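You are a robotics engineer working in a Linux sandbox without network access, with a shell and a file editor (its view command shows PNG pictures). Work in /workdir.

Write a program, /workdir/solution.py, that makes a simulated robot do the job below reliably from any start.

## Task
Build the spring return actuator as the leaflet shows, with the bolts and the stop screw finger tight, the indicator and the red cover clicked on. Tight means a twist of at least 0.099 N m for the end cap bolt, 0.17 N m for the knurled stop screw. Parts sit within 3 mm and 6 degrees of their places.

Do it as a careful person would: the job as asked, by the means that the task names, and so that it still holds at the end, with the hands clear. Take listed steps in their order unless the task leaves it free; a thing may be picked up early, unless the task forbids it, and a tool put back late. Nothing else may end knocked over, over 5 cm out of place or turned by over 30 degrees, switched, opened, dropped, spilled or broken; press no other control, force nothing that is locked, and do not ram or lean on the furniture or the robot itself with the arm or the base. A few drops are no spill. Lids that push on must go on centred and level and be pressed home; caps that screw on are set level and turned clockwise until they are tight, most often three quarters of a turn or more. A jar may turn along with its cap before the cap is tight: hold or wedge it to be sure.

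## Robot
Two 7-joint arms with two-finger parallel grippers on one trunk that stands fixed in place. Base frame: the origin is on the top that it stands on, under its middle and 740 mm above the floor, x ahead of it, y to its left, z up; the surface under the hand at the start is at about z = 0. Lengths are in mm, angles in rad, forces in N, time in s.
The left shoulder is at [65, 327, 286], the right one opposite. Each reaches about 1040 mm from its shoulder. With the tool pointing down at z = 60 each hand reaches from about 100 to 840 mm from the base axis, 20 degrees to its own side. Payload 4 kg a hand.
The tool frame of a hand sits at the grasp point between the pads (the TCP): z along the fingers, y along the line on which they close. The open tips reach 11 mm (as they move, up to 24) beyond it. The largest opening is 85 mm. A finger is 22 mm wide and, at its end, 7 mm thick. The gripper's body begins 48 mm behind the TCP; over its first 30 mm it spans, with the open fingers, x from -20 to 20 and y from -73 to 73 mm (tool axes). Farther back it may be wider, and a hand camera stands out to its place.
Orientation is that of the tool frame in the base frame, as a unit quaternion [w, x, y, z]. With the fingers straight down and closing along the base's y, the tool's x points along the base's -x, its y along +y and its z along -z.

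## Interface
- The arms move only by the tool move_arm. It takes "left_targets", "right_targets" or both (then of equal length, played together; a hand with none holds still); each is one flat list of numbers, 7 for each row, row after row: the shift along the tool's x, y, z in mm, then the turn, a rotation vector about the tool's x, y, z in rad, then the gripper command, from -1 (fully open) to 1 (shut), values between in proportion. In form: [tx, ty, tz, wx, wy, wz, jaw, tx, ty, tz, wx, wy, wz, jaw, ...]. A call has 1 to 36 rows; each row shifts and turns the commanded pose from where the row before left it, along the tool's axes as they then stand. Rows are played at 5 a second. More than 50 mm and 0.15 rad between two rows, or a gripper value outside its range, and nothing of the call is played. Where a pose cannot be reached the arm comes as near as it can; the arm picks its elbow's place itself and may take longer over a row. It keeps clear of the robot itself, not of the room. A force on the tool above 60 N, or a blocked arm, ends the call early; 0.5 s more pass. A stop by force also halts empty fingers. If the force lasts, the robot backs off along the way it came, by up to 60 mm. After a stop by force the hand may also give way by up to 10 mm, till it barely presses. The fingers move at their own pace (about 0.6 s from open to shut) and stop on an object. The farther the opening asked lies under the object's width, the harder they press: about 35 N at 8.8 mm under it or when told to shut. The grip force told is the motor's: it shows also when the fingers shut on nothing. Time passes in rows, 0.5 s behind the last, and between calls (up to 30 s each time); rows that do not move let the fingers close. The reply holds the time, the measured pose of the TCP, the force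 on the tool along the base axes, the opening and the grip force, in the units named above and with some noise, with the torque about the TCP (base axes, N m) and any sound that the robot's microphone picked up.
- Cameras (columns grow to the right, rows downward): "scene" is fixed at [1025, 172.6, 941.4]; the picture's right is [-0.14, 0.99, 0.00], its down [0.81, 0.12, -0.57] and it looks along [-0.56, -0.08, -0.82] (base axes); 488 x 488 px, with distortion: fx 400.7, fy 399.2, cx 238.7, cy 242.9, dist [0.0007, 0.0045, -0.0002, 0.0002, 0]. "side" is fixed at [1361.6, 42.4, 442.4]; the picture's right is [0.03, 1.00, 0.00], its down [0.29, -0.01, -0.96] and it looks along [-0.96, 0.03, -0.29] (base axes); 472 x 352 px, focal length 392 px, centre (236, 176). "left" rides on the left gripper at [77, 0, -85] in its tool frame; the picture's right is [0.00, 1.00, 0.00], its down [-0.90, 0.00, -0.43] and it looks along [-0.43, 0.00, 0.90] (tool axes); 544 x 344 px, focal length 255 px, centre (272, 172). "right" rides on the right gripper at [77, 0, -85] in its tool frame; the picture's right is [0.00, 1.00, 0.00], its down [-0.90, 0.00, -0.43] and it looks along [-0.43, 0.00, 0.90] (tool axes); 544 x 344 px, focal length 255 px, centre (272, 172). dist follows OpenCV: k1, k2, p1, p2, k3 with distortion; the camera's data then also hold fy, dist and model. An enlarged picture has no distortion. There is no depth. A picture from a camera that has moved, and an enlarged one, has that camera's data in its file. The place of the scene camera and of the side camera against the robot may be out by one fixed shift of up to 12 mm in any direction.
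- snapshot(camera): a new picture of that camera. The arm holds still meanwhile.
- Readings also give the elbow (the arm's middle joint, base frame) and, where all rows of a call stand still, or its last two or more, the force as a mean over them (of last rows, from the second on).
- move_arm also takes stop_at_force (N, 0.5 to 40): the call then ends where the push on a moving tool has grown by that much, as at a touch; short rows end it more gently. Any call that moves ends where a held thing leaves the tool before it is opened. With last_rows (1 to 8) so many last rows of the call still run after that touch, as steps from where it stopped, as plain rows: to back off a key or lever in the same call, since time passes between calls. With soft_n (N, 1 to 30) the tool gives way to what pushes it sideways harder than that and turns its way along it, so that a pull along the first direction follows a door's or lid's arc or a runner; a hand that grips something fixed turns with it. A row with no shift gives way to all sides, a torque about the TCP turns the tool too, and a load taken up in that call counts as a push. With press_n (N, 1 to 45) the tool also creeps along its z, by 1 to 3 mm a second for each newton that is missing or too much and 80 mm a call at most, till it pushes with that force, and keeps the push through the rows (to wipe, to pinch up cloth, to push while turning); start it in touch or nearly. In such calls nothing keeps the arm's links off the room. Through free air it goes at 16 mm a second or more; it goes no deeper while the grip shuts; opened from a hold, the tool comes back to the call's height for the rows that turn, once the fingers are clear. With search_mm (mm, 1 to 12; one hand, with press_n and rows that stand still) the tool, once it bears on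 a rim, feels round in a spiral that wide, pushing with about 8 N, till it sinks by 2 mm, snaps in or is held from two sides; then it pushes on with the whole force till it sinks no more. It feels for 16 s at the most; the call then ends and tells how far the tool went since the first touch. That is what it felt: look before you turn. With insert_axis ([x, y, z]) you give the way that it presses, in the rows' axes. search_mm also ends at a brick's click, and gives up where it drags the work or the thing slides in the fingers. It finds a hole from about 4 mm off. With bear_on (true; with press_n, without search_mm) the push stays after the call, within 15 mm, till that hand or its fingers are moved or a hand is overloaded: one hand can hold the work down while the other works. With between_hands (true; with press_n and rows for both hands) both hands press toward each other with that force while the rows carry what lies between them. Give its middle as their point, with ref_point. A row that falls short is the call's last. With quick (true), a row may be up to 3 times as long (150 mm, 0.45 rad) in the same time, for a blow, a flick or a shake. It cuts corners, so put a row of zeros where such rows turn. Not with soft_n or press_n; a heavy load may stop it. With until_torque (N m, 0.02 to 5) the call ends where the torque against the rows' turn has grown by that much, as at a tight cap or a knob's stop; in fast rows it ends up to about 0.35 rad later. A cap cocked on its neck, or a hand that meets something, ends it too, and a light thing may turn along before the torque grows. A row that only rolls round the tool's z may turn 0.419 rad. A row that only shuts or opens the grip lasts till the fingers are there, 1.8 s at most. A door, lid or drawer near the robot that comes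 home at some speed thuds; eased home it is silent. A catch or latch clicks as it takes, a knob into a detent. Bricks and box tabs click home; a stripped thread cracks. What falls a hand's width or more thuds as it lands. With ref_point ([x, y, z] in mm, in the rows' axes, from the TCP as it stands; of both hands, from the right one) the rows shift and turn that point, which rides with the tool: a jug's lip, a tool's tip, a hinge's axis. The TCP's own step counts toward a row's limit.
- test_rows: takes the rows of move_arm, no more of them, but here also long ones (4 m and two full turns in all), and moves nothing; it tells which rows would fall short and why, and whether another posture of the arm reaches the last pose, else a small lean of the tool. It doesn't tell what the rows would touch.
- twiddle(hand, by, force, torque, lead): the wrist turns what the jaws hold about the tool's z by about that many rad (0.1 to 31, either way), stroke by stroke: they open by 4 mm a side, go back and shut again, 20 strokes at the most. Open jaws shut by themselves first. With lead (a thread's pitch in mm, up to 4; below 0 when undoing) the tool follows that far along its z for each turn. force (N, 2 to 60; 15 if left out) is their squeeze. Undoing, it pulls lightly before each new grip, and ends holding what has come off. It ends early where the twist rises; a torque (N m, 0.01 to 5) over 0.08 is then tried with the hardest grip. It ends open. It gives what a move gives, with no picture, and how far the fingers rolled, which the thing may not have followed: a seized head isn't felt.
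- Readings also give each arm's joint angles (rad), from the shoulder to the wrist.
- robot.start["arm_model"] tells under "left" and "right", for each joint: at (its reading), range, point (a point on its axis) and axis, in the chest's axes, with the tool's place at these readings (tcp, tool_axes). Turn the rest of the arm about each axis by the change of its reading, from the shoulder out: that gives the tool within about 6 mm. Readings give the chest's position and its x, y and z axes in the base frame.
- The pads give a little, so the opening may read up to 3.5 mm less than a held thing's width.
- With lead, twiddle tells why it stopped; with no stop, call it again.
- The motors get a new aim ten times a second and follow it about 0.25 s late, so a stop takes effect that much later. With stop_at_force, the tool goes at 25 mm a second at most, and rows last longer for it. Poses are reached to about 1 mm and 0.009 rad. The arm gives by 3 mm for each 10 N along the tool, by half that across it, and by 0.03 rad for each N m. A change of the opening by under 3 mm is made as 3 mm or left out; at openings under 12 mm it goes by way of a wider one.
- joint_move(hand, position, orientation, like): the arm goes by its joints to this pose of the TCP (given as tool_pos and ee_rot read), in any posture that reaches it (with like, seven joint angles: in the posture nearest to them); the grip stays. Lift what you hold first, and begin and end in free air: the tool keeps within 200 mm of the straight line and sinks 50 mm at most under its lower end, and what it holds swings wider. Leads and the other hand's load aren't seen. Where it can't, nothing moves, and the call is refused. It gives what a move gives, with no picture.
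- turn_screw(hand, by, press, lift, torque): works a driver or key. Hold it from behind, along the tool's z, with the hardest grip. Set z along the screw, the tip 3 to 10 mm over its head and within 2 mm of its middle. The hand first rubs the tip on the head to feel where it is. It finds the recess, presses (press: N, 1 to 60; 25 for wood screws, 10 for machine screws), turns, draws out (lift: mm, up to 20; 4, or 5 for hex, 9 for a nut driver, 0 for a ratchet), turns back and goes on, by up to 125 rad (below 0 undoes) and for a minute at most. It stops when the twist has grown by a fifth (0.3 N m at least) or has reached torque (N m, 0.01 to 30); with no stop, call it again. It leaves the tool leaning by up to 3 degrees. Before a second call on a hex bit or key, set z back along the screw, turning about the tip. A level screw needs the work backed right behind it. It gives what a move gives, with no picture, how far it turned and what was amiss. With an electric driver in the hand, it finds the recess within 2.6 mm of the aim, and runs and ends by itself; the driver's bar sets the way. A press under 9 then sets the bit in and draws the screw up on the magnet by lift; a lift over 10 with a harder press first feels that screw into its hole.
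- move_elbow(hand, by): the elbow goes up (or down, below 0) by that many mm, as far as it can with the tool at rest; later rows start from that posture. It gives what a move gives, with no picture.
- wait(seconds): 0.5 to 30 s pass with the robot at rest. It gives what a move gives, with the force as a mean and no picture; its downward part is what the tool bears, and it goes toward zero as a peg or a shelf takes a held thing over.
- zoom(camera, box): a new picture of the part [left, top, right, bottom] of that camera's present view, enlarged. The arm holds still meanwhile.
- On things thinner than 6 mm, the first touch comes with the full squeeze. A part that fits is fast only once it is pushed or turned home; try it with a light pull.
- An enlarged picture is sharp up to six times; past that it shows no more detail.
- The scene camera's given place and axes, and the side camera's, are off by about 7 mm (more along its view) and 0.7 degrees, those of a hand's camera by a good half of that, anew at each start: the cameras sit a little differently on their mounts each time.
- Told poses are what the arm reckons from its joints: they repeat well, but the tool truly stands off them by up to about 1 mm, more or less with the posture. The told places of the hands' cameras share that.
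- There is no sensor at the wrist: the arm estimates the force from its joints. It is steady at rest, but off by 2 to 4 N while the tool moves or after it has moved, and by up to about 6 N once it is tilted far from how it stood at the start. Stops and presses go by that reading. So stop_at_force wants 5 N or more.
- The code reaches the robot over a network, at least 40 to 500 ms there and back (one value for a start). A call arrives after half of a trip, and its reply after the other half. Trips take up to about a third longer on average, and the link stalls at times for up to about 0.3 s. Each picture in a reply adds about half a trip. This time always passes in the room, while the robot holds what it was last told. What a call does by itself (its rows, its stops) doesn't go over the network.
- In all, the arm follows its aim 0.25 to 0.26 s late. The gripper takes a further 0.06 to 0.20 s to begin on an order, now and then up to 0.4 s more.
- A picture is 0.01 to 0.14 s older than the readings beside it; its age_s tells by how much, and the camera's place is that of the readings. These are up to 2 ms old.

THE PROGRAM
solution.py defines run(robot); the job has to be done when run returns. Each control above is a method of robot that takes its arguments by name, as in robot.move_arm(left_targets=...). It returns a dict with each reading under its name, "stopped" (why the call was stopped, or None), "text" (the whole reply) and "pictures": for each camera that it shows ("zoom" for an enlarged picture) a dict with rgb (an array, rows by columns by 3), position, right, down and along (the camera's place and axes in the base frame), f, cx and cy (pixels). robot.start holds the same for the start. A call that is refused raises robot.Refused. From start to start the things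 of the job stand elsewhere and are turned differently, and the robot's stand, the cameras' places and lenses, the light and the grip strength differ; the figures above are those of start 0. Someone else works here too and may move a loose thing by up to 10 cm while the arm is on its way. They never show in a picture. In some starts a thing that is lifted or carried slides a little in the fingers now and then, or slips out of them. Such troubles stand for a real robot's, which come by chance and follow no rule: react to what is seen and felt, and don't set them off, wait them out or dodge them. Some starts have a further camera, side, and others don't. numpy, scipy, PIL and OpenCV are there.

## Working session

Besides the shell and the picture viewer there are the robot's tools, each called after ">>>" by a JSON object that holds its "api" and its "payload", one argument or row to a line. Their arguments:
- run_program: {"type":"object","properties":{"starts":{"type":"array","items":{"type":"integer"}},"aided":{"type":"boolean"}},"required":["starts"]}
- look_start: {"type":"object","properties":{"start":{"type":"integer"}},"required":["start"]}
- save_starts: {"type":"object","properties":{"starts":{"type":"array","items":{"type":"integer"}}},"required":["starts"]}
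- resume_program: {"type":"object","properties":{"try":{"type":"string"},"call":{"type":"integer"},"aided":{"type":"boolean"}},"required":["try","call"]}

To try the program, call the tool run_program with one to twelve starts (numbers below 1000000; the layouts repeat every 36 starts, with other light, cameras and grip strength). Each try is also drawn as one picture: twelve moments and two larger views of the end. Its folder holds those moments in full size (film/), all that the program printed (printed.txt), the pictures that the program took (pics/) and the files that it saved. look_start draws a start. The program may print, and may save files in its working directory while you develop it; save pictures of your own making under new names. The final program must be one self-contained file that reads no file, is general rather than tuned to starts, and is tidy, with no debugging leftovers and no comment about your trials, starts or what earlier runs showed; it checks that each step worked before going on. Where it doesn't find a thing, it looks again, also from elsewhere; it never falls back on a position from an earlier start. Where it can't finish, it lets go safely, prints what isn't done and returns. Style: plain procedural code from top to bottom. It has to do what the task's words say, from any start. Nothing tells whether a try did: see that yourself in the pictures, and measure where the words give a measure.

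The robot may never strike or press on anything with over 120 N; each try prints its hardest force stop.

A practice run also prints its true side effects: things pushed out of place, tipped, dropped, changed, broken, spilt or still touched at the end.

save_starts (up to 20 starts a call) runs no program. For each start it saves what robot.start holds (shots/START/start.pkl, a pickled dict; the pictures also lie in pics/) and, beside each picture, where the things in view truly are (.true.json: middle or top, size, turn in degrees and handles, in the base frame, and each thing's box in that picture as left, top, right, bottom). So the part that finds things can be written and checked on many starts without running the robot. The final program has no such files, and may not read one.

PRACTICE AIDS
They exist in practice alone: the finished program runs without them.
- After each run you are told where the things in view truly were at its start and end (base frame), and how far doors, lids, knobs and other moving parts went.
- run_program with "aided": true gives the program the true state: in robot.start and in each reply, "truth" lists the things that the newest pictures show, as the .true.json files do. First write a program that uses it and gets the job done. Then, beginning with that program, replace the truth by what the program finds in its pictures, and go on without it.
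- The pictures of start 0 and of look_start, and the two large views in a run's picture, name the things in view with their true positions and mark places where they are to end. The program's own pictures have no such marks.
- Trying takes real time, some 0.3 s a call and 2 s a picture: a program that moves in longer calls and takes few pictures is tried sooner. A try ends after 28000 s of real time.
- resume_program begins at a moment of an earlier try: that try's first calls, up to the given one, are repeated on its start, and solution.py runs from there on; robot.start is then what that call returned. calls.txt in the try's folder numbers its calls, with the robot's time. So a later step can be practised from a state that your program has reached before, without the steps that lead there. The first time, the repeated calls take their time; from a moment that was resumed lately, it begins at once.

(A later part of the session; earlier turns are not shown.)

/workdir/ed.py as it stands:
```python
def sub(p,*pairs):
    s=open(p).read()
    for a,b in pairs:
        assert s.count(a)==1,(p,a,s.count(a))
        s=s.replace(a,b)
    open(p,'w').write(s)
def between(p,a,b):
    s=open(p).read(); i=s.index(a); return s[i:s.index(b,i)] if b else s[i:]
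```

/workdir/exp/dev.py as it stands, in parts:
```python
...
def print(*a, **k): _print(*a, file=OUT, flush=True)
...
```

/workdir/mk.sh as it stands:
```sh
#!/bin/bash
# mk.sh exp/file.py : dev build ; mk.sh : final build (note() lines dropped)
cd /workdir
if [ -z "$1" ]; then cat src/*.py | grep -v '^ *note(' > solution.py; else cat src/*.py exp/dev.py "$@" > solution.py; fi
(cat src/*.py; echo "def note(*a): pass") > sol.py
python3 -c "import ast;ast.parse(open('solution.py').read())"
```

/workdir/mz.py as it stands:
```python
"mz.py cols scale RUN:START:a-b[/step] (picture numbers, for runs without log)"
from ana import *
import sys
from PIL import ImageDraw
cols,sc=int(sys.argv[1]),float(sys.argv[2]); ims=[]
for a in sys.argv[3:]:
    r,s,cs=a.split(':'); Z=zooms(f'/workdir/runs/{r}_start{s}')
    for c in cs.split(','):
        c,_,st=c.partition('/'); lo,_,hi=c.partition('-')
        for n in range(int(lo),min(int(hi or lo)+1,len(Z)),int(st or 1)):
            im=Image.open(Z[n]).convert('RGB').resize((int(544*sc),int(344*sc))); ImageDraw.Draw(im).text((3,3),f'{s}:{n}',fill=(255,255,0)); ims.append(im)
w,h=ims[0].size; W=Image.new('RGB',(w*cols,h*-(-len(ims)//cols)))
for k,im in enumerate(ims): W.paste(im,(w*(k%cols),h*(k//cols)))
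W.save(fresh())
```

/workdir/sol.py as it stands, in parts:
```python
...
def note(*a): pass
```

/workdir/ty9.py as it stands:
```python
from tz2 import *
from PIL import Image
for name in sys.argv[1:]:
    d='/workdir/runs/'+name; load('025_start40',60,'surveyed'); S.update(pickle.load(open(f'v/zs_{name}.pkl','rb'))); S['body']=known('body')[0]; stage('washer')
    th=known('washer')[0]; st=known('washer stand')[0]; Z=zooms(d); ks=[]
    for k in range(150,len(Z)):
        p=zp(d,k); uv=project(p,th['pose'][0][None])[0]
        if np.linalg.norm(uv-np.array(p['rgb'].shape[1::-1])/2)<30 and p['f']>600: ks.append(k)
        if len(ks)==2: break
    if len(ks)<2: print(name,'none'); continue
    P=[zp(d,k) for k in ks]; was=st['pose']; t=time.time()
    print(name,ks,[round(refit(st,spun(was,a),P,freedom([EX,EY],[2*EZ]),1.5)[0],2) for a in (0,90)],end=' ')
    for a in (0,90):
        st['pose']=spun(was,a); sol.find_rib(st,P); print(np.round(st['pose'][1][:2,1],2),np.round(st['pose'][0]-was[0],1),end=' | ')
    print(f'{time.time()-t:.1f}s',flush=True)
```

```bash
cd /workdir && export OMP_NUM_THREADS=1 && grep -n "def find_rib" -A16 solution.py && python3 mz.py 3 1.0 032:108:214-219 032:103:206-208
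```

```text
1450:def find_rib(stand, pics):
1451-    """Turns the washer's stand, whose plate is square, so that its rib runs as close pictures show it."""
1452-    score, pose = best_of(refit(stand, spun(stand["pose"], turned), pics, freedom([EX, EY], [2 * EZ]), 1.5)
1453-                          for turned in (0, 90))
1454-    if score > 0.4:
1455-        stand["pose"] = pose
1456-
1457-
1458-def pin_down(thing, pics):
1459-    """Sets the exact pose of a part that close pictures show, with the turn that its outline leaves open."""
1460-    kind = thing["kind"]
1461-    for stand in known("washer stand") if kind == "washer" else ():
1462-        find_rib(stand, pics)
1463-    if kind in TELLING:
1464-        thing["pose"] = told_apart(thing, pics)
1465-    spin = [4 * thing["pose"][1][:, 2]] if KINDS[kind][2] else []
1466-    free_score, free_pose = refit(thing, thing["pose"], pics, freedom(2 * np.eye(3), 3 * np.eye(3)), 2.0)
```

View /workdir/v/a.png

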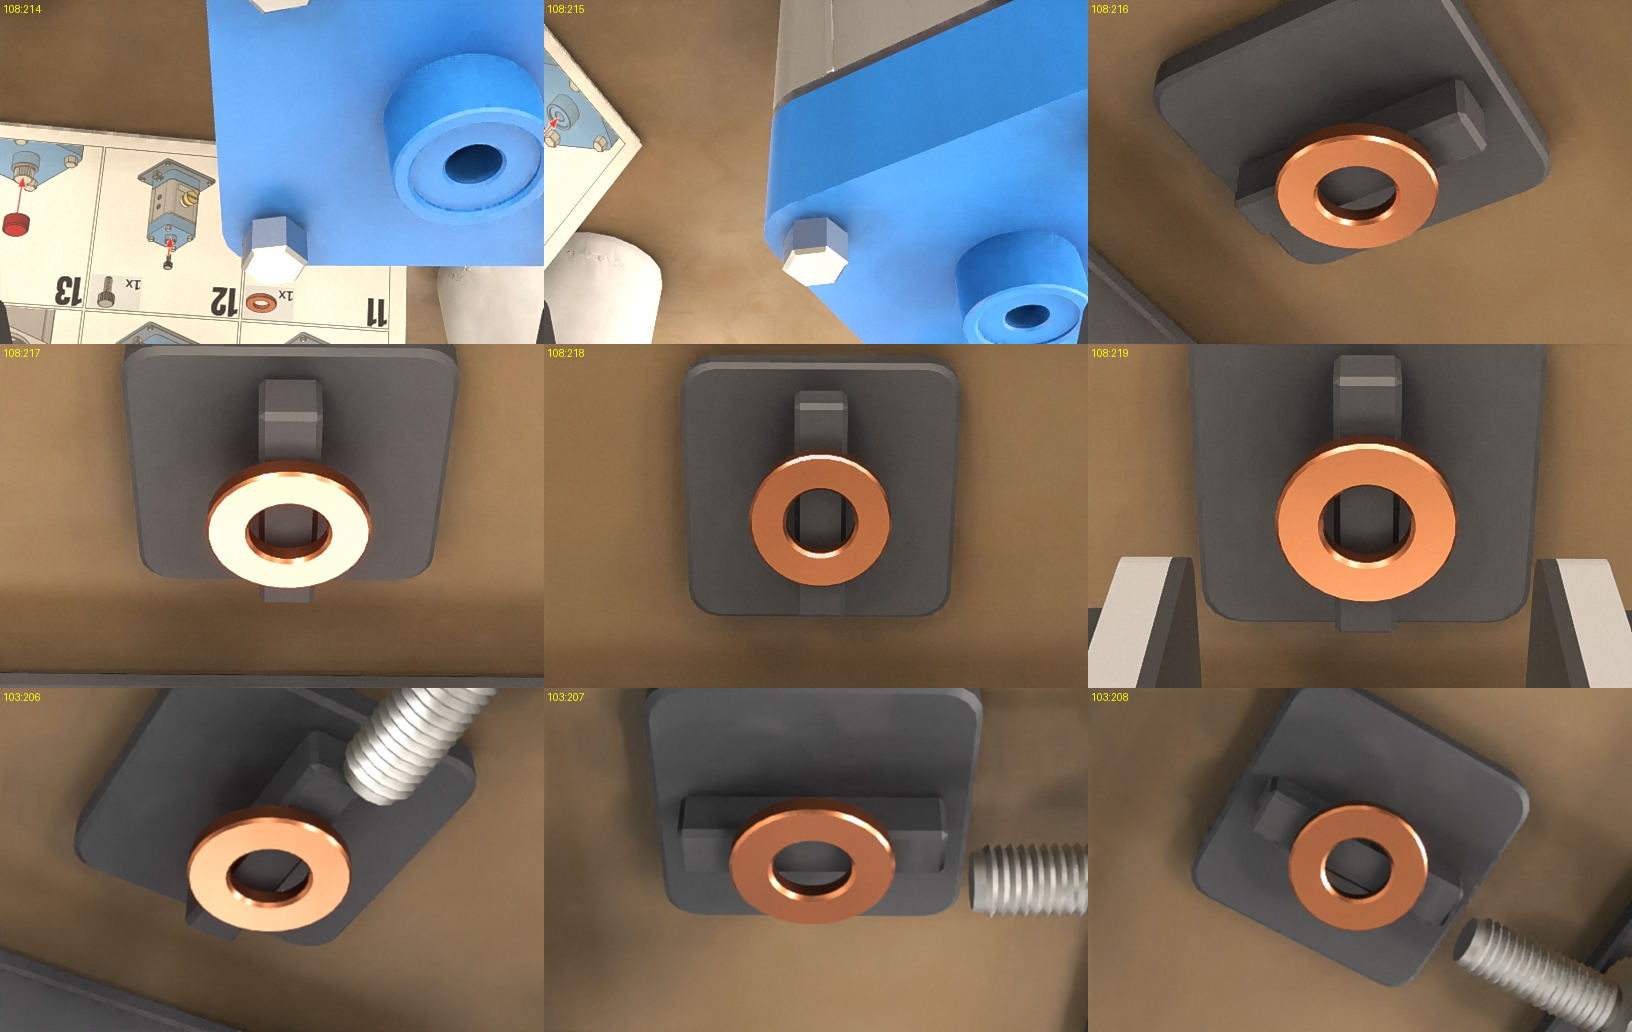

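```bash
cd /workdir && export OMP_NUM_THREADS=1 && python3 - <<'E'
from ed import *
sub('src/55_look.py',('''    if score > 0.4:
        stand["pose"] = pose''','''    if score > 0.2:
        stand["pose"] = pose'''))
E
./mk.sh && awk 'length>120' solution.py | wc -l; python3 -m pyflakes solution.py 2>/dev/null | head; grep -c "note(" solution.py; python3 ty9.py 032_start108 032_start103 && python3 ty8.py 032_start102 206 207 | tail -4; cp solution.py keep_final_F.py; rm -rf bak/src_F; cp -r src bak/src_F
```

```text
0
0
032_start108 [216, 217] [0.26, 0.19] [ 0.71 -0.7 ] [-0.3  0.3 -0. ] | [-0.71  0.7 ] [-0.3  0.3 -0. ] | 0.1s
032_start103 [206, 207] [0.44, 0.69] [ 0.7  -0.71] [-0.4  0.1 -0. ] | [ 0.7  -0.71] [-0.4  0.1 -0. ] | 0.1s
plan closing line [-0.71 -0.7   0.  ] stand y [ 0.71 -0.7  -0.  ]
207 camera right [-0.7  -0.71 -0.01]
208 camera right [ 0.71 -0.71 -0.  ]
209 camera right [ 0.71 -0.71 -0.  ]
```

>>> {"api": "run_program", "payload": {
  "starts": [113,114,115,116,117,118,119,120,121,122,123,124]
}}

```text
start 113: the program ran to its end; ended at 2426 s after 941 calls; force stops 0; side effects: none; picture: runs/033_start113/film.png
truly, at the start (base frame, mm): actuator pinion middle [573.0, 219.0, 19.0], turned 45.0 degrees; pinion bush middle [610.0, 264.0, 23.0], turned 45.0 degrees; thrust collar middle [651.0, 297.0, 21.0], turned 45.0 degrees; actuator piston middle [421.0, -29.0, 18.0], turned 35.0 degrees; return spring middle [177.0, 141.0, 19.0], turned 43.0 degrees; return spring middle [470.0, 83.0, 19.0], turned -133.0 degrees; return spring middle [226.0, -12.0, 19.0], turned 111.0 degrees; return spring middle [315.0, -117.0, 19.0], turned -4.0 degrees; return spring middle [275.0, -132.0, 19.0], turned -101.0 degrees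; return spring middle [208.0, 49.0, 19.0], turned 74.0 degrees; end cap seal middle [134.0, 8.0, 17.0], turned 44.0 degrees; actuator end cap middle [189.0, 255.0, 26.0], turned -54.0 degrees; sealing washer middle [518.0, 331.0, 16.0], turned 45.0 degrees; indicator cap middle [689.0, 335.0, 25.0], turned 45.0 degrees; end cap bolt middle [430.0, 345.0, 34.0], turned 45.0 degrees; end cap bolt middle [462.0, 378.0, 34.0], turned 45.0 degrees
truly, at the end (base frame, mm): actuator pinion middle [375.0, 191.0, 100.0], turned 45.0 degrees; pinion bush middle [398.0, 168.0, 100.0], turned 45.0 degrees; thrust collar middle [408.0, 157.0, 99.0], turned 45.0 degrees; actuator piston middle [365.0, 201.0, 125.0], turned 45.0 degrees; return spring middle [340.0, 208.0, 163.0], turned 103.0 degrees; return spring middle [389.0, 194.0, 163.0], turned -136.0 degrees; return spring middle [370.0, 177.0, 163.0], turned 172.0 degrees; return spring middle [347.0, 184.0, 163.0], turned 87.0 degrees; return spring middle [358.0, 226.0, 163.0], turned 19.0 degrees; return spring middle [382.0, 219.0, 163.0], turned -170.0 degrees; end cap seal middle [365.0, 202.0, 152.0], turned 103.0 degrees; actuator end cap middle [364.0, 202.0, 180.0], turned -45.0 degrees; sealing washer middle [364.0, 202.0, 205.0], turned 58.0 degrees; indicator cap middle [417.0, 149.0, 99.0], turned 45.0 degrees; end cap bolt middle [364.0, 252.0, 170.0], turned 81.0 degrees; end cap bolt middle [364.0, 151.0, 170.0], turned 15.0 degrees
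Trying again: a move was cut short (stopped in row 3 (left hand): the held thing left the tool; the commanded pose is now the measured one).
The actuator is built.

start 114: the program ran to its end; ended at 2371 s after 897 calls; force stops 0; side effects: none; picture: runs/033_start114/film.png
truly, at the start (base frame, mm): actuator pinion middle [573.0, 149.0, 19.0], turned 45.0 degrees; pinion bush middle [609.0, 194.0, 23.0], turned 45.0 degrees; thrust collar middle [650.0, 227.0, 21.0], turned 45.0 degrees; actuator piston middle [170.0, 143.0, 18.0], turned 85.0 degrees; return spring middle [37.0, -143.0, 19.0], turned -113.0 degrees; return spring middle [74.0, -125.0, 19.0], turned -116.0 degrees; return spring middle [403.0, -155.0, 19.0], turned 118.0 degrees; return spring middle [69.0, -243.0, 19.0], turned 31.0 degrees; return spring middle [233.0, -6.0, 19.0], turned 68.0 degrees; end cap seal middle [138.0, -67.0, 17.0], turned 45.0 degrees; actuator end cap middle [452.0, -21.0, 26.0], turned -177.0 degrees; sealing washer middle [517.0, 260.0, 16.0], turned 45.0 degrees; indicator cap middle [689.0, 265.0, 25.0], turned 45.0 degrees; end cap bolt middle [430.0, 275.0, 34.0], turned 45.0 degrees; end cap bolt middle [462.0, 307.0, 34.0], turned 45.0 degrees; end cap bolt middle [495.0, 340.0, 34.0], turned 45.0 degrees
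truly, at the end (base frame, mm): actuator pinion middle [375.0, 120.0, 99.0], turned 45.0 degrees; pinion bush middle [398.0, 98.0, 100.0], turned 45.0 degrees; thrust collar middle [408.0, 87.0, 99.0], turned 45.0 degrees; actuator piston middle [365.0, 131.0, 125.0], turned 45.0 degrees; return spring middle [389.0, 125.0, 163.0], turned 138.0 degrees; return spring middle [382.0, 149.0, 163.0], turned -74.0 degrees; return spring middle [358.0, 155.0, 163.0], turned 173.0 degrees; end cap seal middle [364.0, 131.0, 152.0], turned 45.0 degrees; actuator end cap middle [364.0, 131.0, 180.0], turned 135.0 degrees; sealing washer middle [364.0, 132.0, 205.0], turned 60.0 degrees; indicator cap middle [417.0, 78.0, 99.0], turned 45.0 degrees; end cap bolt middle [364.0, 182.0, 170.0], turned 5.0 degrees; end cap bolt middle [364.0, 80.0, 170.0], turned 58.0 degrees; end cap bolt middle [313.0, 131.0, 170.0], turned 55.0 degrees; end cap bolt middle [415.0, 131.0, 170.0], turned 11.0 degrees; knurled stop screw middle [364.0, 131.0, 199.0], turned 57.0 degrees
The actuator is built.

start 115: the program ran to its end; ended at 2231 s after 909 calls; force stops 0; side effects: none; picture: runs/033_start115/film.png
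truly, at the start (base frame, mm): actuator pinion middle [573.0, 149.0, 19.0], turned 45.0 degrees; pinion bush middle [609.0, 194.0, 23.0], turned 45.0 degrees; thrust collar middle [650.0, 227.0, 21.0], turned 45.0 degrees; actuator piston middle [347.0, -209.0, 18.0], turned 168.0 degrees; return spring middle [495.0, -74.0, 19.0], turned -65.0 degrees; return spring middle [223.0, 77.0, 19.0], turned -7.0 degrees; return spring middle [312.0, 21.0, 19.0], turned -15.0 degrees; return spring middle [219.0, -85.0, 19.0], turned 96.0 degrees; return spring middle [100.0, -145.0, 19.0], turned -47.0 degrees; return spring middle [180.0, 23.0, 19.0], turned -150.0 degrees; end cap seal middle [138.0, -67.0, 17.0], turned 45.0 degrees; actuator end cap middle [239.0, 248.0, 26.0], turned -123.0 degrees; sealing washer middle [517.0, 260.0, 16.0], turned 45.0 degrees; indicator cap middle [689.0, 265.0, 25.0], turned 45.0 degrees; end cap bolt middle [430.0, 275.0, 34.0], turned 45.0 degrees; end cap bolt middle [462.0, 307.0, 34.0], turned 45.0 degrees
truly, at the end (base frame, mm): actuator pinion middle [375.0, 120.0, 99.0], turned 45.0 degrees; pinion bush middle [398.0, 98.0, 100.0], turned 45.0 degrees; thrust collar middle [408.0, 87.0, 99.0], turned 45.0 degrees; actuator piston middle [364.0, 130.0, 125.0], turned 45.0 degrees; return spring middle [388.0, 124.0, 163.0], turned -36.0 degrees; return spring middle [346.0, 112.0, 163.0], turned 44.0 degrees; return spring middle [382.0, 148.0, 163.0], turned 103.0 degrees; return spring middle [340.0, 136.0, 163.0], turned -75.0 degrees; end cap seal middle [364.0, 131.0, 152.0], turned 165.0 degrees; actuator end cap middle [364.0, 131.0, 180.0], turned -135.0 degrees; sealing washer middle [365.0, 130.0, 205.0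], turned 60.0 degrees; indicator cap middle [417.0, 78.0, 99.0], turned 45.0 degrees; end cap bolt middle [313.0, 131.0, 170.0], turned 48.0 degrees; end cap bolt middle [415.0, 131.0, 170.0], turned 74.0 degrees; end cap bolt middle [364.0, 80.0, 170.0], turned 53.0 degrees; end cap bolt middle [364.0, 182.0, 170.0], turned 13.0 degrees
The actuator is built.

start 116: the program ran to its end; ended at 2270 s after 857 calls; force stops 0; side effects: none; picture: runs/033_start116/film.png
truly, at the start (base frame, mm): actuator pinion middle [573.0, 219.0, 19.0], turned 45.0 degrees; pinion bush middle [610.0, 264.0, 23.0], turned 45.0 degrees; thrust collar middle [651.0, 297.0, 21.0], turned 45.0 degrees; actuator piston middle [33.0, -159.0, 18.0], turned -20.0 degrees; return spring middle [336.0, -125.0, 19.0], turned -148.0 degrees; return spring middle [322.0, 1.0, 25.0], turned -107.0 degrees; return spring middle [207.0, 115.0, 19.0], turned -10.0 degrees; return spring middle [98.0, 101.0, 19.0], turned 84.0 degrees; return spring middle [395.0, 88.0, 19.0], turned -25.0 degrees; return spring middle [255.0, 73.0, 19.0], turned 84.0 degrees; end cap seal middle [138.0, 4.0, 17.0], turned 45.0 degrees; actuator end cap middle [501.0, 58.0, 26.0], turned -158.0 degrees; sealing washer middle [518.0, 331.0, 16.0], turned 45.0 degrees; indicator cap middle [689.0, 335.0, 25.0], turned 45.0 degrees; end cap bolt middle [430.0, 345.0, 34.0], turned 45.0 degrees; end cap bolt middle [462.0, 378.0, 34.0], turned 45.0 degrees
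truly, at the end (base frame, mm): actuator pinion middle [375.0, 191.0, 99.0], turned 45.0 degrees; pinion bush middle [397.0, 168.0, 100.0], turned 45.0 degrees; thrust collar middle [408.0, 158.0, 99.0], turned 45.0 degrees; actuator piston middle [364.0, 201.0, 125.0], turned 45.0 degrees; return spring middle [346.0, 183.0, 163.0], turned -88.0 degrees; return spring middle [340.0, 207.0, 163.0], turned 109.0 degrees; return spring middle [382.0, 219.0, 163.0], turned 112.0 degrees; return spring middle [388.0, 195.0, 163.0], turned -24.0 degrees; return spring middle [371.0, 177.0, 163.0], turned 145.0 degrees; end cap seal middle [364.0, 201.0, 152.0], turned 165.0 degrees; actuator end cap middle [364.0, 201.0, 180.0], turned -135.0 degrees; sealing washer middle [364.0, 201.0, 205.0], turned 60.0 degrees; indicator cap middle [417.0, 149.0, 99.0], turned 45.0 degrees; end cap bolt middle [313.0, 202.0, 170.0], turned 64.0 degrees; end cap bolt middle [415.0, 202.0, 170.0], turned 94.0 degrees; end cap bolt middle [364.0, 151.0, 170.0], turned -15.0 degrees
The actuator is built.

start 117: the program ran to its end; ended at 2427 s after 885 calls; force stops 0; side effects: none; picture: runs/033_start117/film.png
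truly, at the start (base frame, mm): actuator pinion middle [573.0, 219.0, 19.0], turned 45.0 degrees; pinion bush middle [610.0, 264.0, 23.0], turned 45.0 degrees; thrust collar middle [651.0, 297.0, 21.0], turned 45.0 degrees; actuator piston middle [499.0, 138.0, 18.0], turned -171.0 degrees; return spring middle [411.0, 62.0, 19.0], turned 123.0 degrees; return spring middle [363.0, 70.0, 8.0], turned 44.0 degrees; return spring middle [298.0, -134.0, 19.0], turned 30.0 degrees; return spring middle [554.0, 55.0, 19.0], turned 66.0 degrees; return spring middle [42.0, -130.0, 19.0], turned 59.0 degrees; return spring middle [137.0, 159.0, 19.0], turned 122.0 degrees; end cap seal middle [138.0, 4.0, 17.0], turned 45.0 degrees; actuator end cap middle [217.0, 98.0, 26.0], turned 42.0 degrees; sealing washer middle [518.0, 331.0, 16.0], turned 45.0 degrees; indicator cap middle [689.0, 335.0, 25.0], turned 45.0 degrees; end cap bolt middle [430.0, 345.0, 34.0], turned 45.0 degrees; end cap bolt middle [462.0, 378.0, 34.0], turned 45.0 degrees
truly, at the end (base frame, mm): actuator pinion middle [375.0, 191.0, 99.0], turned 45.0 degrees; pinion bush middle [398.0, 169.0, 100.0], turned 45.0 degrees; thrust collar middle [408.0, 158.0, 99.0], turned 45.0 degrees; actuator piston middle [364.0, 201.0, 125.0], turned 45.0 degrees; return spring middle [347.0, 184.0, 163.0], turned -177.0 degrees; return spring middle [382.0, 219.0, 163.0], turned 46.0 degrees; return spring middle [358.0, 225.0, 163.0], turned 149.0 degrees; return spring middle [389.0, 195.0, 163.0], turned 66.0 degrees; return spring middle [340.0, 208.0, 163.0], turned 59.0 degrees; end cap seal middle [364.0, 201.0, 152.0], turned 165.0 degrees; actuator end cap middle [364.0, 201.0, 180.0], turned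 45.0 degrees; sealing washer middle [365.0, 201.0, 205.0], turned 76.0 degrees; indicator cap middle [417.0, 149.0, 99.0], turned 45.0 degrees; end cap bolt middle [364.0, 252.0, 170.0], turned 78.0 degrees; end cap bolt middle [364.0, 151.0, 170.0], turned 14.0 degrees; end cap bolt middle [313.0, 202.0, 170.0], turned 8.0 degrees
The actuator is built.

start 118: the program ran to its end; ended at 2106 s after 859 calls; force stops 0; side effects: none; picture: runs/033_start118/film.png
truly, at the start (base frame, mm): actuator pinion middle [573.0, 149.0, 19.0], turned 45.0 degrees; pinion bush middle [609.0, 194.0, 23.0], turned 45.0 degrees; thrust collar middle [650.0, 227.0, 21.0], turned 45.0 degrees; actuator piston middle [230.0, -143.0, 28.0], turned 28.0 degrees; return spring middle [318.0, 50.0, 19.0], turned 136.0 degrees; return spring middle [116.0, -247.0, 19.0], turned 94.0 degrees; return spring middle [192.0, -314.0, 19.0], turned -167.0 degrees; return spring middle [369.0, -126.0, 19.0], turned 31.0 degrees; return spring middle [262.0, -298.0, 19.0], turned 27.0 degrees; end cap seal middle [138.0, -67.0, 17.0], turned 45.0 degrees; actuator end cap middle [229.0, 233.0, 26.0], turned 20.0 degrees; sealing washer middle [517.0, 260.0, 16.0], turned 45.0 degrees; indicator cap middle [689.0, 265.0, 25.0], turned 45.0 degrees; end cap bolt middle [430.0, 275.0, 34.0], turned 45.0 degrees; end cap bolt middle [462.0, 307.0, 34.0], turned 45.0 degrees; end cap bolt middle [495.0, 340.0, 34.0], turned 45.0 degrees
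truly, at the end (base frame, mm): actuator pinion middle [375.0, 120.0, 99.0], turned 45.0 degrees; pinion bush middle [398.0, 98.0, 100.0], turned 45.0 degrees; thrust collar middle [408.0, 87.0, 99.0], turned 45.0 degrees; actuator piston middle [364.0, 130.0, 125.0], turned 45.0 degrees; return spring middle [346.0, 113.0, 163.0], turned -134.0 degrees; return spring middle [382.0, 148.0, 163.0], turned 20.0 degrees; return spring middle [340.0, 137.0, 163.0], turned 178.0 degrees; return spring middle [388.0, 124.0, 163.0], turned 2.0 degrees; return spring middle [358.0, 155.0, 163.0], turned 143.0 degrees; end cap seal middle [364.0, 131.0, 152.0], turned 165.0 degrees; actuator end cap middle [364.0, 131.0, 180.0], turned -45.0 degrees; sealing washer middle [364.0, 130.0, 205.0], turned 60.0 degrees; indicator cap middle [417.0, 78.0, 99.0], turned 45.0 degrees; end cap bolt middle [364.0, 182.0, 170.0], turned 65.0 degrees; end cap bolt middle [364.0, 80.0, 170.0], turned 59.0 degrees; end cap bolt middle [313.0, 131.0, 170.0], turned -5.0 degrees
The actuator is built.

start 119: the program ran to its end; ended at 2141 s after 863 calls; force stops 0; side effects: none; picture: runs/033_start119/film.png
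truly, at the start (base frame, mm): actuator pinion middle [573.0, 219.0, 19.0], turned 45.0 degrees; pinion bush middle [610.0, 264.0, 23.0], turned 45.0 degrees; thrust collar middle [651.0, 297.0, 21.0], turned 45.0 degrees; actuator piston middle [239.0, 83.0, 18.0], turned -22.0 degrees; return spring middle [444.0, 130.0, 19.0], turned 35.0 degrees; return spring middle [183.0, 154.0, 19.0], turned -151.0 degrees; return spring middle [86.0, -107.0, 19.0], turned -19.0 degrees; return spring middle [278.0, -168.0, 19.0], turned -66.0 degrees; return spring middle [90.0, 185.0, 19.0], turned 8.0 degrees; return spring middle [414.0, 60.0, 19.0], turned 105.0 degrees; end cap seal middle [138.0, 4.0, 17.0], turned 45.0 degrees; actuator end cap middle [222.0, 291.0, 26.0], turned 23.0 degrees; sealing washer middle [518.0, 331.0, 16.0], turned 45.0 degrees; indicator cap middle [689.0, 335.0, 25.0], turned 45.0 degrees; end cap bolt middle [430.0, 345.0, 34.0], turned 45.0 degrees; end cap bolt middle [462.0, 378.0, 34.0], turned 45.0 degrees
truly, at the end (base frame, mm): actuator pinion middle [375.0, 191.0, 99.0], turned 45.0 degrees; pinion bush middle [398.0, 168.0, 100.0], turned 45.0 degrees; thrust collar middle [408.0, 158.0, 99.0], turned 45.0 degrees; actuator piston middle [364.0, 201.0, 125.0], turned 47.0 degrees; return spring middle [388.0, 196.0, 163.0], turned -53.0 degrees; return spring middle [371.0, 178.0, 163.0], turned -150.0 degrees; return spring middle [381.0, 219.0, 163.0], turned 47.0 degrees; return spring middle [357.0, 225.0, 163.0], turned 52.0 degrees; return spring middle [340.0, 207.0, 163.0], turned 70.0 degrees; return spring middle [347.0, 183.0, 163.0], turned 166.0 degrees; end cap seal middle [364.0, 201.0, 152.0], turned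 166.0 degrees; actuator end cap middle [364.0, 201.0, 180.0], turned -45.0 degrees; sealing washer middle [364.0, 201.0, 205.0], turned 103.0 degrees; indicator cap middle [417.0, 149.0, 99.0], turned 45.0 degrees; end cap bolt middle [313.0, 202.0, 170.0], turned 65.0 degrees; end cap bolt middle [415.0, 202.0, 170.0], turned 30.0 degrees
The actuator is built.

start 120: the program ran to its end; ended at 2653 s after 1061 calls; force stops 0; side effects: none; picture: runs/033_start120/film.png
truly, at the start (base frame, mm): actuator pinion middle [573.0, 219.0, 19.0], turned 45.0 degrees; pinion bush middle [610.0, 264.0, 23.0], turned 45.0 degrees; thrust collar middle [651.0, 297.0, 21.0], turned 45.0 degrees; actuator piston middle [348.0, -62.0, 29.0], turned -22.0 degrees; return spring middle [69.0, -84.0, 19.0], turned 134.0 degrees; return spring middle [326.0, -151.0, 19.0], turned 78.0 degrees; return spring middle [152.0, 118.0, 19.0], turned 135.0 degrees; return spring middle [286.0, 70.0, 19.0], turned 70.0 degrees; return spring middle [222.0, -11.0, 19.0], turned -23.0 degrees; return spring middle [327.0, 276.0, 19.0], turned -83.0 degrees; end cap seal middle [138.0, 4.0, 17.0], turned 45.0 degrees; actuator end cap middle [409.0, 77.0, 26.0], turned -58.0 degrees; sealing washer middle [518.0, 331.0, 16.0], turned 45.0 degrees; indicator cap middle [689.0, 335.0, 25.0], turned 45.0 degrees; end cap bolt middle [430.0, 345.0, 34.0], turned 45.0 degrees; end cap bolt middle [462.0, 378.0, 34.0], turned 45.0 degrees
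truly, at the end (base frame, mm): actuator pinion middle [375.0, 191.0, 99.0], turned 45.0 degrees; pinion bush middle [397.0, 168.0, 100.0], turned 45.0 degrees; thrust collar middle [408.0, 158.0, 99.0], turned 45.0 degrees; actuator piston middle [364.0, 201.0, 125.0], turned 45.0 degrees; return spring middle [382.0, 219.0, 163.0], turned 26.0 degrees; return spring middle [388.0, 195.0, 163.0], turned 99.0 degrees; return spring middle [347.0, 184.0, 163.0], turned 115.0 degrees; return spring middle [358.0, 225.0, 163.0], turned -155.0 degrees; end cap seal middle [364.0, 201.0, 152.0], turned 166.0 degrees; actuator end cap middle [364.0, 201.0, 180.0], turned -45.0 degrees; sealing washer middle [364.0, 202.0, 205.0], turned 61.0 degrees; indicator cap middle [417.0, 149.0, 99.0], turned 45.0 degrees; end cap bolt middle [364.0, 252.0, 170.0], turned 79.0 degrees; end cap bolt middle [364.0, 151.0, 170.0], turned 15.0 degrees; end cap bolt middle [313.0, 202.0, 170.0], turned 11.0 degrees; end cap bolt middle [415.0, 202.0, 170.0], turned -36.0 degrees
Trying again: a move was cut short (stopped (left hand): the held thing left the tool; the commanded pose is now the measured one).
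Trying again: a move was cut short (stopped in row 6 (left hand): the held thing left the tool; the commanded pose is now the measured one).
Trying again: a move was cut short (stopped (left hand): the held thing left the tool; the commanded pose is now the measured one).
The actuator is built.

start 121: the program ran to its end; ended at 713 s after 295 calls; force stops 0; side effects: none; picture: runs/033_start121/film.png
truly, at the start (base frame, mm): actuator pinion middle [573.0, 149.0, 19.0], turned 45.0 degrees; pinion bush middle [609.0, 194.0, 23.0], turned 45.0 degrees; thrust collar middle [650.0, 227.0, 21.0], turned 45.0 degrees; actuator piston middle [277.0, -42.0, 46.0], turned 168.0 degrees; return spring middle [428.0, -56.0, 19.0], turned 40.0 degrees; return spring middle [510.0, 32.0, 19.0], turned -129.0 degrees; return spring middle [439.0, -8.0, 19.0], turned -119.0 degrees; return spring middle [165.0, -235.0, 19.0], turned -132.0 degrees; return spring middle [385.0, -155.0, 19.0], turned -157.0 degrees; return spring middle [139.0, -212.0, 19.0], turned -133.0 degrees; end cap seal middle [138.0, -67.0, 17.0], turned 45.0 degrees; actuator end cap middle [199.0, 206.0, 26.0], turned -28.0 degrees; sealing washer middle [517.0, 260.0, 16.0], turned 45.0 degrees; indicator cap middle [689.0, 265.0, 25.0], turned 45.0 degrees; end cap bolt middle [430.0, 275.0, 34.0], turned 45.0 degrees; end cap bolt middle [462.0, 307.0, 34.0], turned 45.0 degrees
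truly, at the end (base frame, mm): actuator pinion middle [375.0, 120.0, 99.0], turned 45.0 degrees; pinion bush middle [398.0, 98.0, 100.0], turned 45.0 degrees; thrust collar middle [408.0, 87.0, 99.0], turned 45.0 degrees; actuator piston middle [495.0, 225.0, 36.0], turned -178.0 degrees; return spring middle [428.0, -56.0, 19.0], turned 40.0 degrees; return spring middle [510.0, 32.0, 19.0], turned -129.0 degrees; return spring middle [439.0, -8.0, 19.0], turned -119.0 degrees; return spring middle [165.0, -235.0, 19.0], turned -132.0 degrees; return spring middle [385.0, -155.0, 19.0], turned -157.0 degrees; return spring middle [139.0, -212.0, 19.0], turned -133.0 degrees; end cap seal middle [138.0, -67.0, 17.0], turned 45.0 degrees; actuator end cap middle [199.0, 206.0, 26.0], turned -28.0 degrees; sealing washer middle [517.0, 260.0, 16.0], turned 45.0 degrees; indicator cap middle [417.0, 78.0, 99.0], turned 45.0 degrees; end cap bolt middle [430.0, 275.0, 34.0], turned 45.0 degrees; end cap bolt middle [462.0, 307.0, 34.0], turned 45.0 degrees
Trying again: the piston is not where it was.
Stopped: no piston was found.
The hand could not be parked: no clear way leads to a pose.
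Not done: piston, springs, seal, end cap, bolts, washer, stop screw, cover, last check.

start 122: the program ran to its end; ended at 2451 s after 888 calls; force stops 0; side effects: none; picture: runs/033_start122/film.png
truly, at the start (base frame, mm): actuator pinion middle [573.0, 148.0, 19.0], turned 45.0 degrees; pinion bush middle [610.0, 194.0, 23.0], turned 45.0 degrees; thrust collar middle [651.0, 226.0, 21.0], turned 45.0 degrees; actuator piston middle [398.0, -158.0, 18.0], turned -44.0 degrees; return spring middle [197.0, -278.0, 19.0], turned 11.0 degrees; return spring middle [539.0, 47.0, 19.0], turned -22.0 degrees; return spring middle [463.0, 50.0, 19.0], turned 60.0 degrees; return spring middle [443.0, -42.0, 19.0], turned -67.0 degrees; return spring middle [262.0, 139.0, 19.0], turned -156.0 degrees; return spring middle [109.0, -252.0, 19.0], turned -121.0 degrees; end cap seal middle [138.0, -67.0, 17.0], turned 45.0 degrees; actuator end cap middle [177.0, 75.0, 26.0], turned 113.0 degrees; sealing washer middle [518.0, 260.0, 16.0], turned 45.0 degrees; indicator cap middle [689.0, 264.0, 25.0], turned 45.0 degrees; end cap bolt middle [430.0, 274.0, 34.0], turned 45.0 degrees; end cap bolt middle [462.0, 307.0, 34.0], turned 45.0 degrees
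truly, at the end (base frame, mm): actuator pinion middle [375.0, 120.0, 99.0], turned 45.0 degrees; pinion bush middle [398.0, 98.0, 100.0], turned 45.0 degrees; thrust collar middle [408.0, 87.0, 99.0], turned 45.0 degrees; actuator piston middle [365.0, 131.0, 125.0], turned 45.0 degrees; return spring middle [340.0, 137.0, 163.0], turned 11.0 degrees; return spring middle [389.0, 124.0, 163.0], turned -22.0 degrees; return spring middle [347.0, 113.0, 163.0], turned 75.0 degrees; return spring middle [358.0, 155.0, 163.0], turned -97.0 degrees; return spring middle [371.0, 106.0, 163.0], turned -66.0 degrees; return spring middle [382.0, 149.0, 163.0], turned 164.0 degrees; end cap seal middle [364.0, 130.0, 152.0], turned 105.0 degrees; actuator end cap middle [365.0, 131.0, 180.0], turned 135.0 degrees; sealing washer middle [365.0, 131.0, 205.0], turned 60.0 degrees; indicator cap middle [417.0, 78.0, 99.0], turned 45.0 degrees; end cap bolt middle [364.0, 80.0, 170.0], turned 47.0 degrees; end cap bolt middle [364.0, 182.0, 170.0], turned 75.0 degrees
The actuator is built.

start 123: the program ran to its end; ended at 2428 s after 936 calls; force stops 0; side effects: none; picture: runs/033_start123/film.png
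truly, at the start (base frame, mm): actuator pinion middle [573.0, 148.0, 19.0], turned 45.0 degrees; pinion bush middle [610.0, 194.0, 23.0], turned 45.0 degrees; thrust collar middle [651.0, 226.0, 21.0], turned 45.0 degrees; actuator piston middle [307.0, 1.0, 18.0], turned 22.0 degrees; return spring middle [385.0, -205.0, 19.0], turned 116.0 degrees; return spring middle [286.0, -206.0, 19.0], turned -122.0 degrees; return spring middle [157.0, 59.0, 19.0], turned -88.0 degrees; return spring middle [57.0, -144.0, 19.0], turned 165.0 degrees; return spring middle [87.0, -190.0, 19.0], turned -16.0 degrees; return spring middle [276.0, 147.0, 19.0], turned -124.0 degrees; end cap seal middle [138.0, -67.0, 17.0], turned 45.0 degrees; actuator end cap middle [466.0, -76.0, 26.0], turned -133.0 degrees; sealing washer middle [518.0, 260.0, 16.0], turned 45.0 degrees; indicator cap middle [689.0, 264.0, 25.0], turned 45.0 degrees; end cap bolt middle [430.0, 274.0, 34.0], turned 45.0 degrees; end cap bolt middle [462.0, 307.0, 34.0], turned 45.0 degrees
truly, at the end (base frame, mm): actuator pinion middle [375.0, 120.0, 99.0], turned 45.0 degrees; pinion bush middle [398.0, 98.0, 100.0], turned 45.0 degrees; thrust collar middle [408.0, 87.0, 99.0], turned 45.0 degrees; actuator piston middle [365.0, 131.0, 125.0], turned 44.0 degrees; return spring middle [388.0, 124.0, 163.0], turned 144.0 degrees; return spring middle [358.0, 155.0, 163.0], turned -19.0 degrees; return spring middle [370.0, 107.0, 163.0], turned 17.0 degrees; return spring middle [340.0, 138.0, 163.0], turned -32.0 degrees; return spring middle [382.0, 148.0, 163.0], turned -31.0 degrees; return spring middle [346.0, 114.0, 163.0], turned -175.0 degrees; end cap seal middle [365.0, 130.0, 152.0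], turned 164.0 degrees; actuator end cap middle [364.0, 130.0, 180.0], turned -135.0 degrees; sealing washer middle [364.0, 131.0, 205.0], turned 60.0 degrees; indicator cap middle [417.0, 78.0, 99.0], turned 45.0 degrees; end cap bolt middle [313.0, 131.0, 170.0], turned -9.0 degrees; end cap bolt middle [415.0, 131.0, 170.0], turned -41.0 degrees
Trying again: a move was cut short (stopped in row 4 (left hand): the held thing left the tool; the commanded pose is now the measured one).
The actuator is built.

start 124: the program ran to its end; ended at 2360 s after 864 calls; force stops 0; side effects: none; picture: runs/033_start124/film.png
truly, at the start (base frame, mm): actuator pinion middle [573.0, 219.0, 19.0], turned 45.0 degrees; pinion bush middle [610.0, 264.0, 23.0], turned 45.0 degrees; thrust collar middle [651.0, 297.0, 21.0], turned 45.0 degrees; actuator piston middle [494.0, 91.0, 18.0], turned 42.0 degrees; return spring middle [220.0, 188.0, 19.0], turned -158.0 degrees; return spring middle [419.0, 42.0, 19.0], turned 92.0 degrees; return spring middle [237.0, 27.0, 19.0], turned -132.0 degrees; return spring middle [377.0, 110.0, 19.0], turned -46.0 degrees; return spring middle [171.0, 186.0, 19.0], turned -169.0 degrees; return spring middle [424.0, -41.0, 19.0], turned -8.0 degrees; end cap seal middle [138.0, 4.0, 17.0], turned 45.0 degrees; actuator end cap middle [281.0, -182.0, 26.0], turned 40.0 degrees; sealing washer middle [518.0, 331.0, 16.0], turned 45.0 degrees; indicator cap middle [689.0, 335.0, 25.0], turned 45.0 degrees; end cap bolt middle [430.0, 345.0, 34.0], turned 45.0 degrees; end cap bolt middle [462.0, 378.0, 34.0], turned 45.0 degrees
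truly, at the end (base frame, mm): actuator pinion middle [375.0, 191.0, 99.0], turned 45.0 degrees; pinion bush middle [398.0, 169.0, 100.0], turned 45.0 degrees; thrust collar middle [408.0, 158.0, 99.0], turned 45.0 degrees; actuator piston middle [365.0, 201.0, 125.0], turned 46.0 degrees; return spring middle [340.0, 208.0, 163.0], turned -143.0 degrees; return spring middle [347.0, 184.0, 163.0], turned 153.0 degrees; return spring middle [372.0, 178.0, 163.0], turned -56.0 degrees; return spring middle [358.0, 226.0, 163.0], turned -75.0 degrees; return spring middle [383.0, 219.0, 163.0], turned -118.0 degrees; return spring middle [389.0, 195.0, 163.0], turned 22.0 degrees; end cap seal middle [364.0, 201.0, 152.0], turned 165.0 degrees; actuator end cap middle [364.0, 201.0, 180.0], turned 44.0 degrees; sealing washer middle [365.0, 201.0, 205.0], turned 75.0 degrees; indicator cap middle [417.0, 149.0, 99.0], turned 45.0 degrees; end cap bolt middle [313.0, 202.0, 170.0], turned 0.0 degrees; end cap bolt middle [415.0, 202.0, 170.0], turned 86.0 degrees
The actuator is built.
```

```bash
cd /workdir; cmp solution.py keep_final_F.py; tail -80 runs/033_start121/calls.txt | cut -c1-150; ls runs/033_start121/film
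```

```text
216 436.1 s move_arm
217 437.1 s move_arm
218 440.2 s move_arm
219 441.9 s move_arm
220 443.2 s move_arm
221 446.4 s joint_move
222 449.6 s joint_move
223 454.9 s joint_move
224 455.3 s zoom
225 458.5 s joint_move
226 458.8 s zoom
227 462.1 s joint_move
228 462.4 s zoom
229 465.5 s joint_move
230 465.9 s zoom
231 472.4 s joint_move
232 472.7 s zoom
233 475.8 s joint_move
234 476.2 s zoom
235 479.2 s joint_move
236 479.6 s zoom
237 486.1 s joint_move
238 487.1 s move_arm
239 487.4 s zoom
240 490.9 s joint_move
241 491.3 s zoom
242 495.0 s move_arm
243 499.0 s joint_move
244 499.4 s zoom
245 500.9 s move_arm
246 503.2 s joint_move
247 504.6 s move_arm
248 505.0 s zoom
249 508.1 s joint_move
250 508.4 s zoom
251 511.2 s joint_move
252 511.5 s zoom
253 546.3 s joint_move
254 546.7 s zoom
255 547.2 s zoom
256 547.7 s zoom
257 548.2 s zoom
258 548.7 s zoom
259 555.0 s joint_move
260 555.4 s zoom
261 555.9 s zoom
262 556.4 s zoom
263 556.9 s zoom
264 557.4 s zoom
265 569.0 s joint_move
266 569.3 s zoom
267 569.8 s zoom
268 570.3 s zoom
269 570.8 s zoom
270 571.3 s zoom
271 605.6 s joint_move
272 606.0 s zoom
273 608.9 s joint_move
274 609.3 s zoom
275 612.2 s joint_move
276 612.5 s zoom
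277 643.7 s move_arm
278 645.1 s move_arm
279 654.0 s joint_move
280 655.3 s move_arm
281 655.7 s zoom
282 657.3 s move_arm
283 657.6 s zoom
284 660.0 s move_arm
285 661.7 s move_arm
286 662.0 s zoom
287 663.7 s move_arm
288 666.6 s move_arm
289 672.9 s joint_move
290 674.0 s move_arm
291 675.0 s move_arm
292 677.0 s move_arm
293 678.3 s move_arm
294 680.7 s move_arm
295 712.5 s move_arm
00_0s.png
01_26s.png
02_55s.png
03_92s.png
04_154s.png
05_187s.png
06_231s.png
07_280s.png
08_348s.png
09_433s.png
10_546s.png
11_713s.png
```

View /workdir/runs/033_start121/film.png

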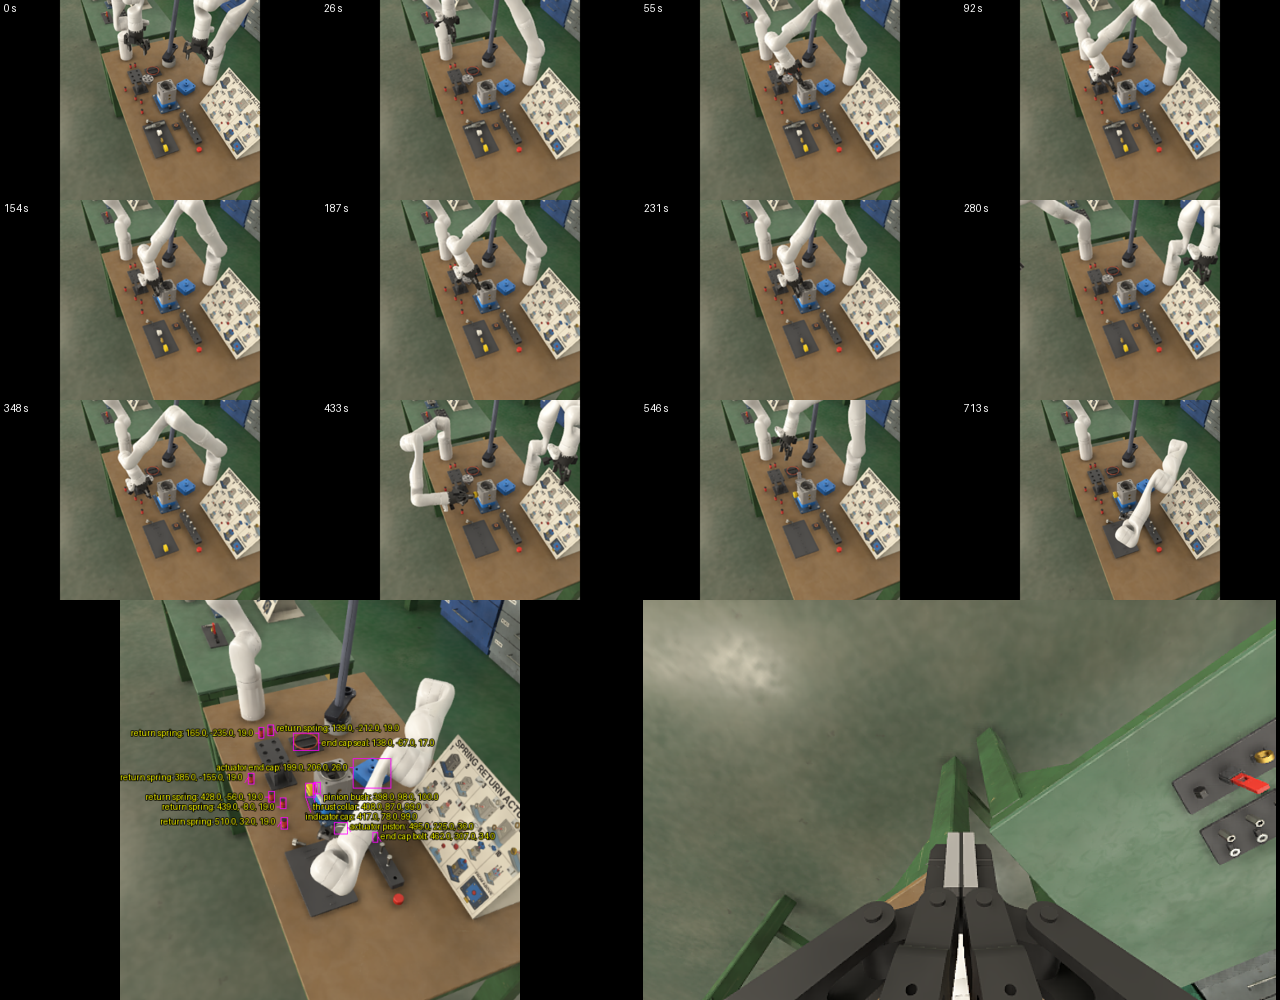

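```bash
cd /workdir && export OMP_NUM_THREADS=1 && python3 - <<'E'
z=-1
for l in open('runs/033_start121/calls.txt'):
    c=l.split(); 
    if c[3]=='zoom':
        z+=1
        if int(c[0])>215: print(c[0],c[1],z,end=' | ')
E
python3 mz.py 5 0.62 033:121:65-105
```

```text
224 455.3 66 | 226 458.8 67 | 228 462.4 68 | 230 465.9 69 | 232 472.7 70 | 234 476.2 71 | 236 479.6 72 | 239 487.4 73 | 241 491.3 74 | 244 499.4 75 | 248 505.0 76 | 250 508.4 77 | 252 511.5 78 | 254 546.7 79 | 255 547.2 80 | 256 547.7 81 | 257 548.2 82 | 258 548.7 83 | 260 555.4 84 | 261 555.9 85 | 262 556.4 86 | 263 556.9 87 | 264 557.4 88 | 266 569.3 89 | 267 569.8 90 | 268 570.3 91 | 269 570.8 92 | 270 571.3 93 | 272 606.0 94 | 274 609.3 95 | 276 612.5 96 | 281 655.7 97 | 283 657.6 98 | 286 662.0 99 | 
```

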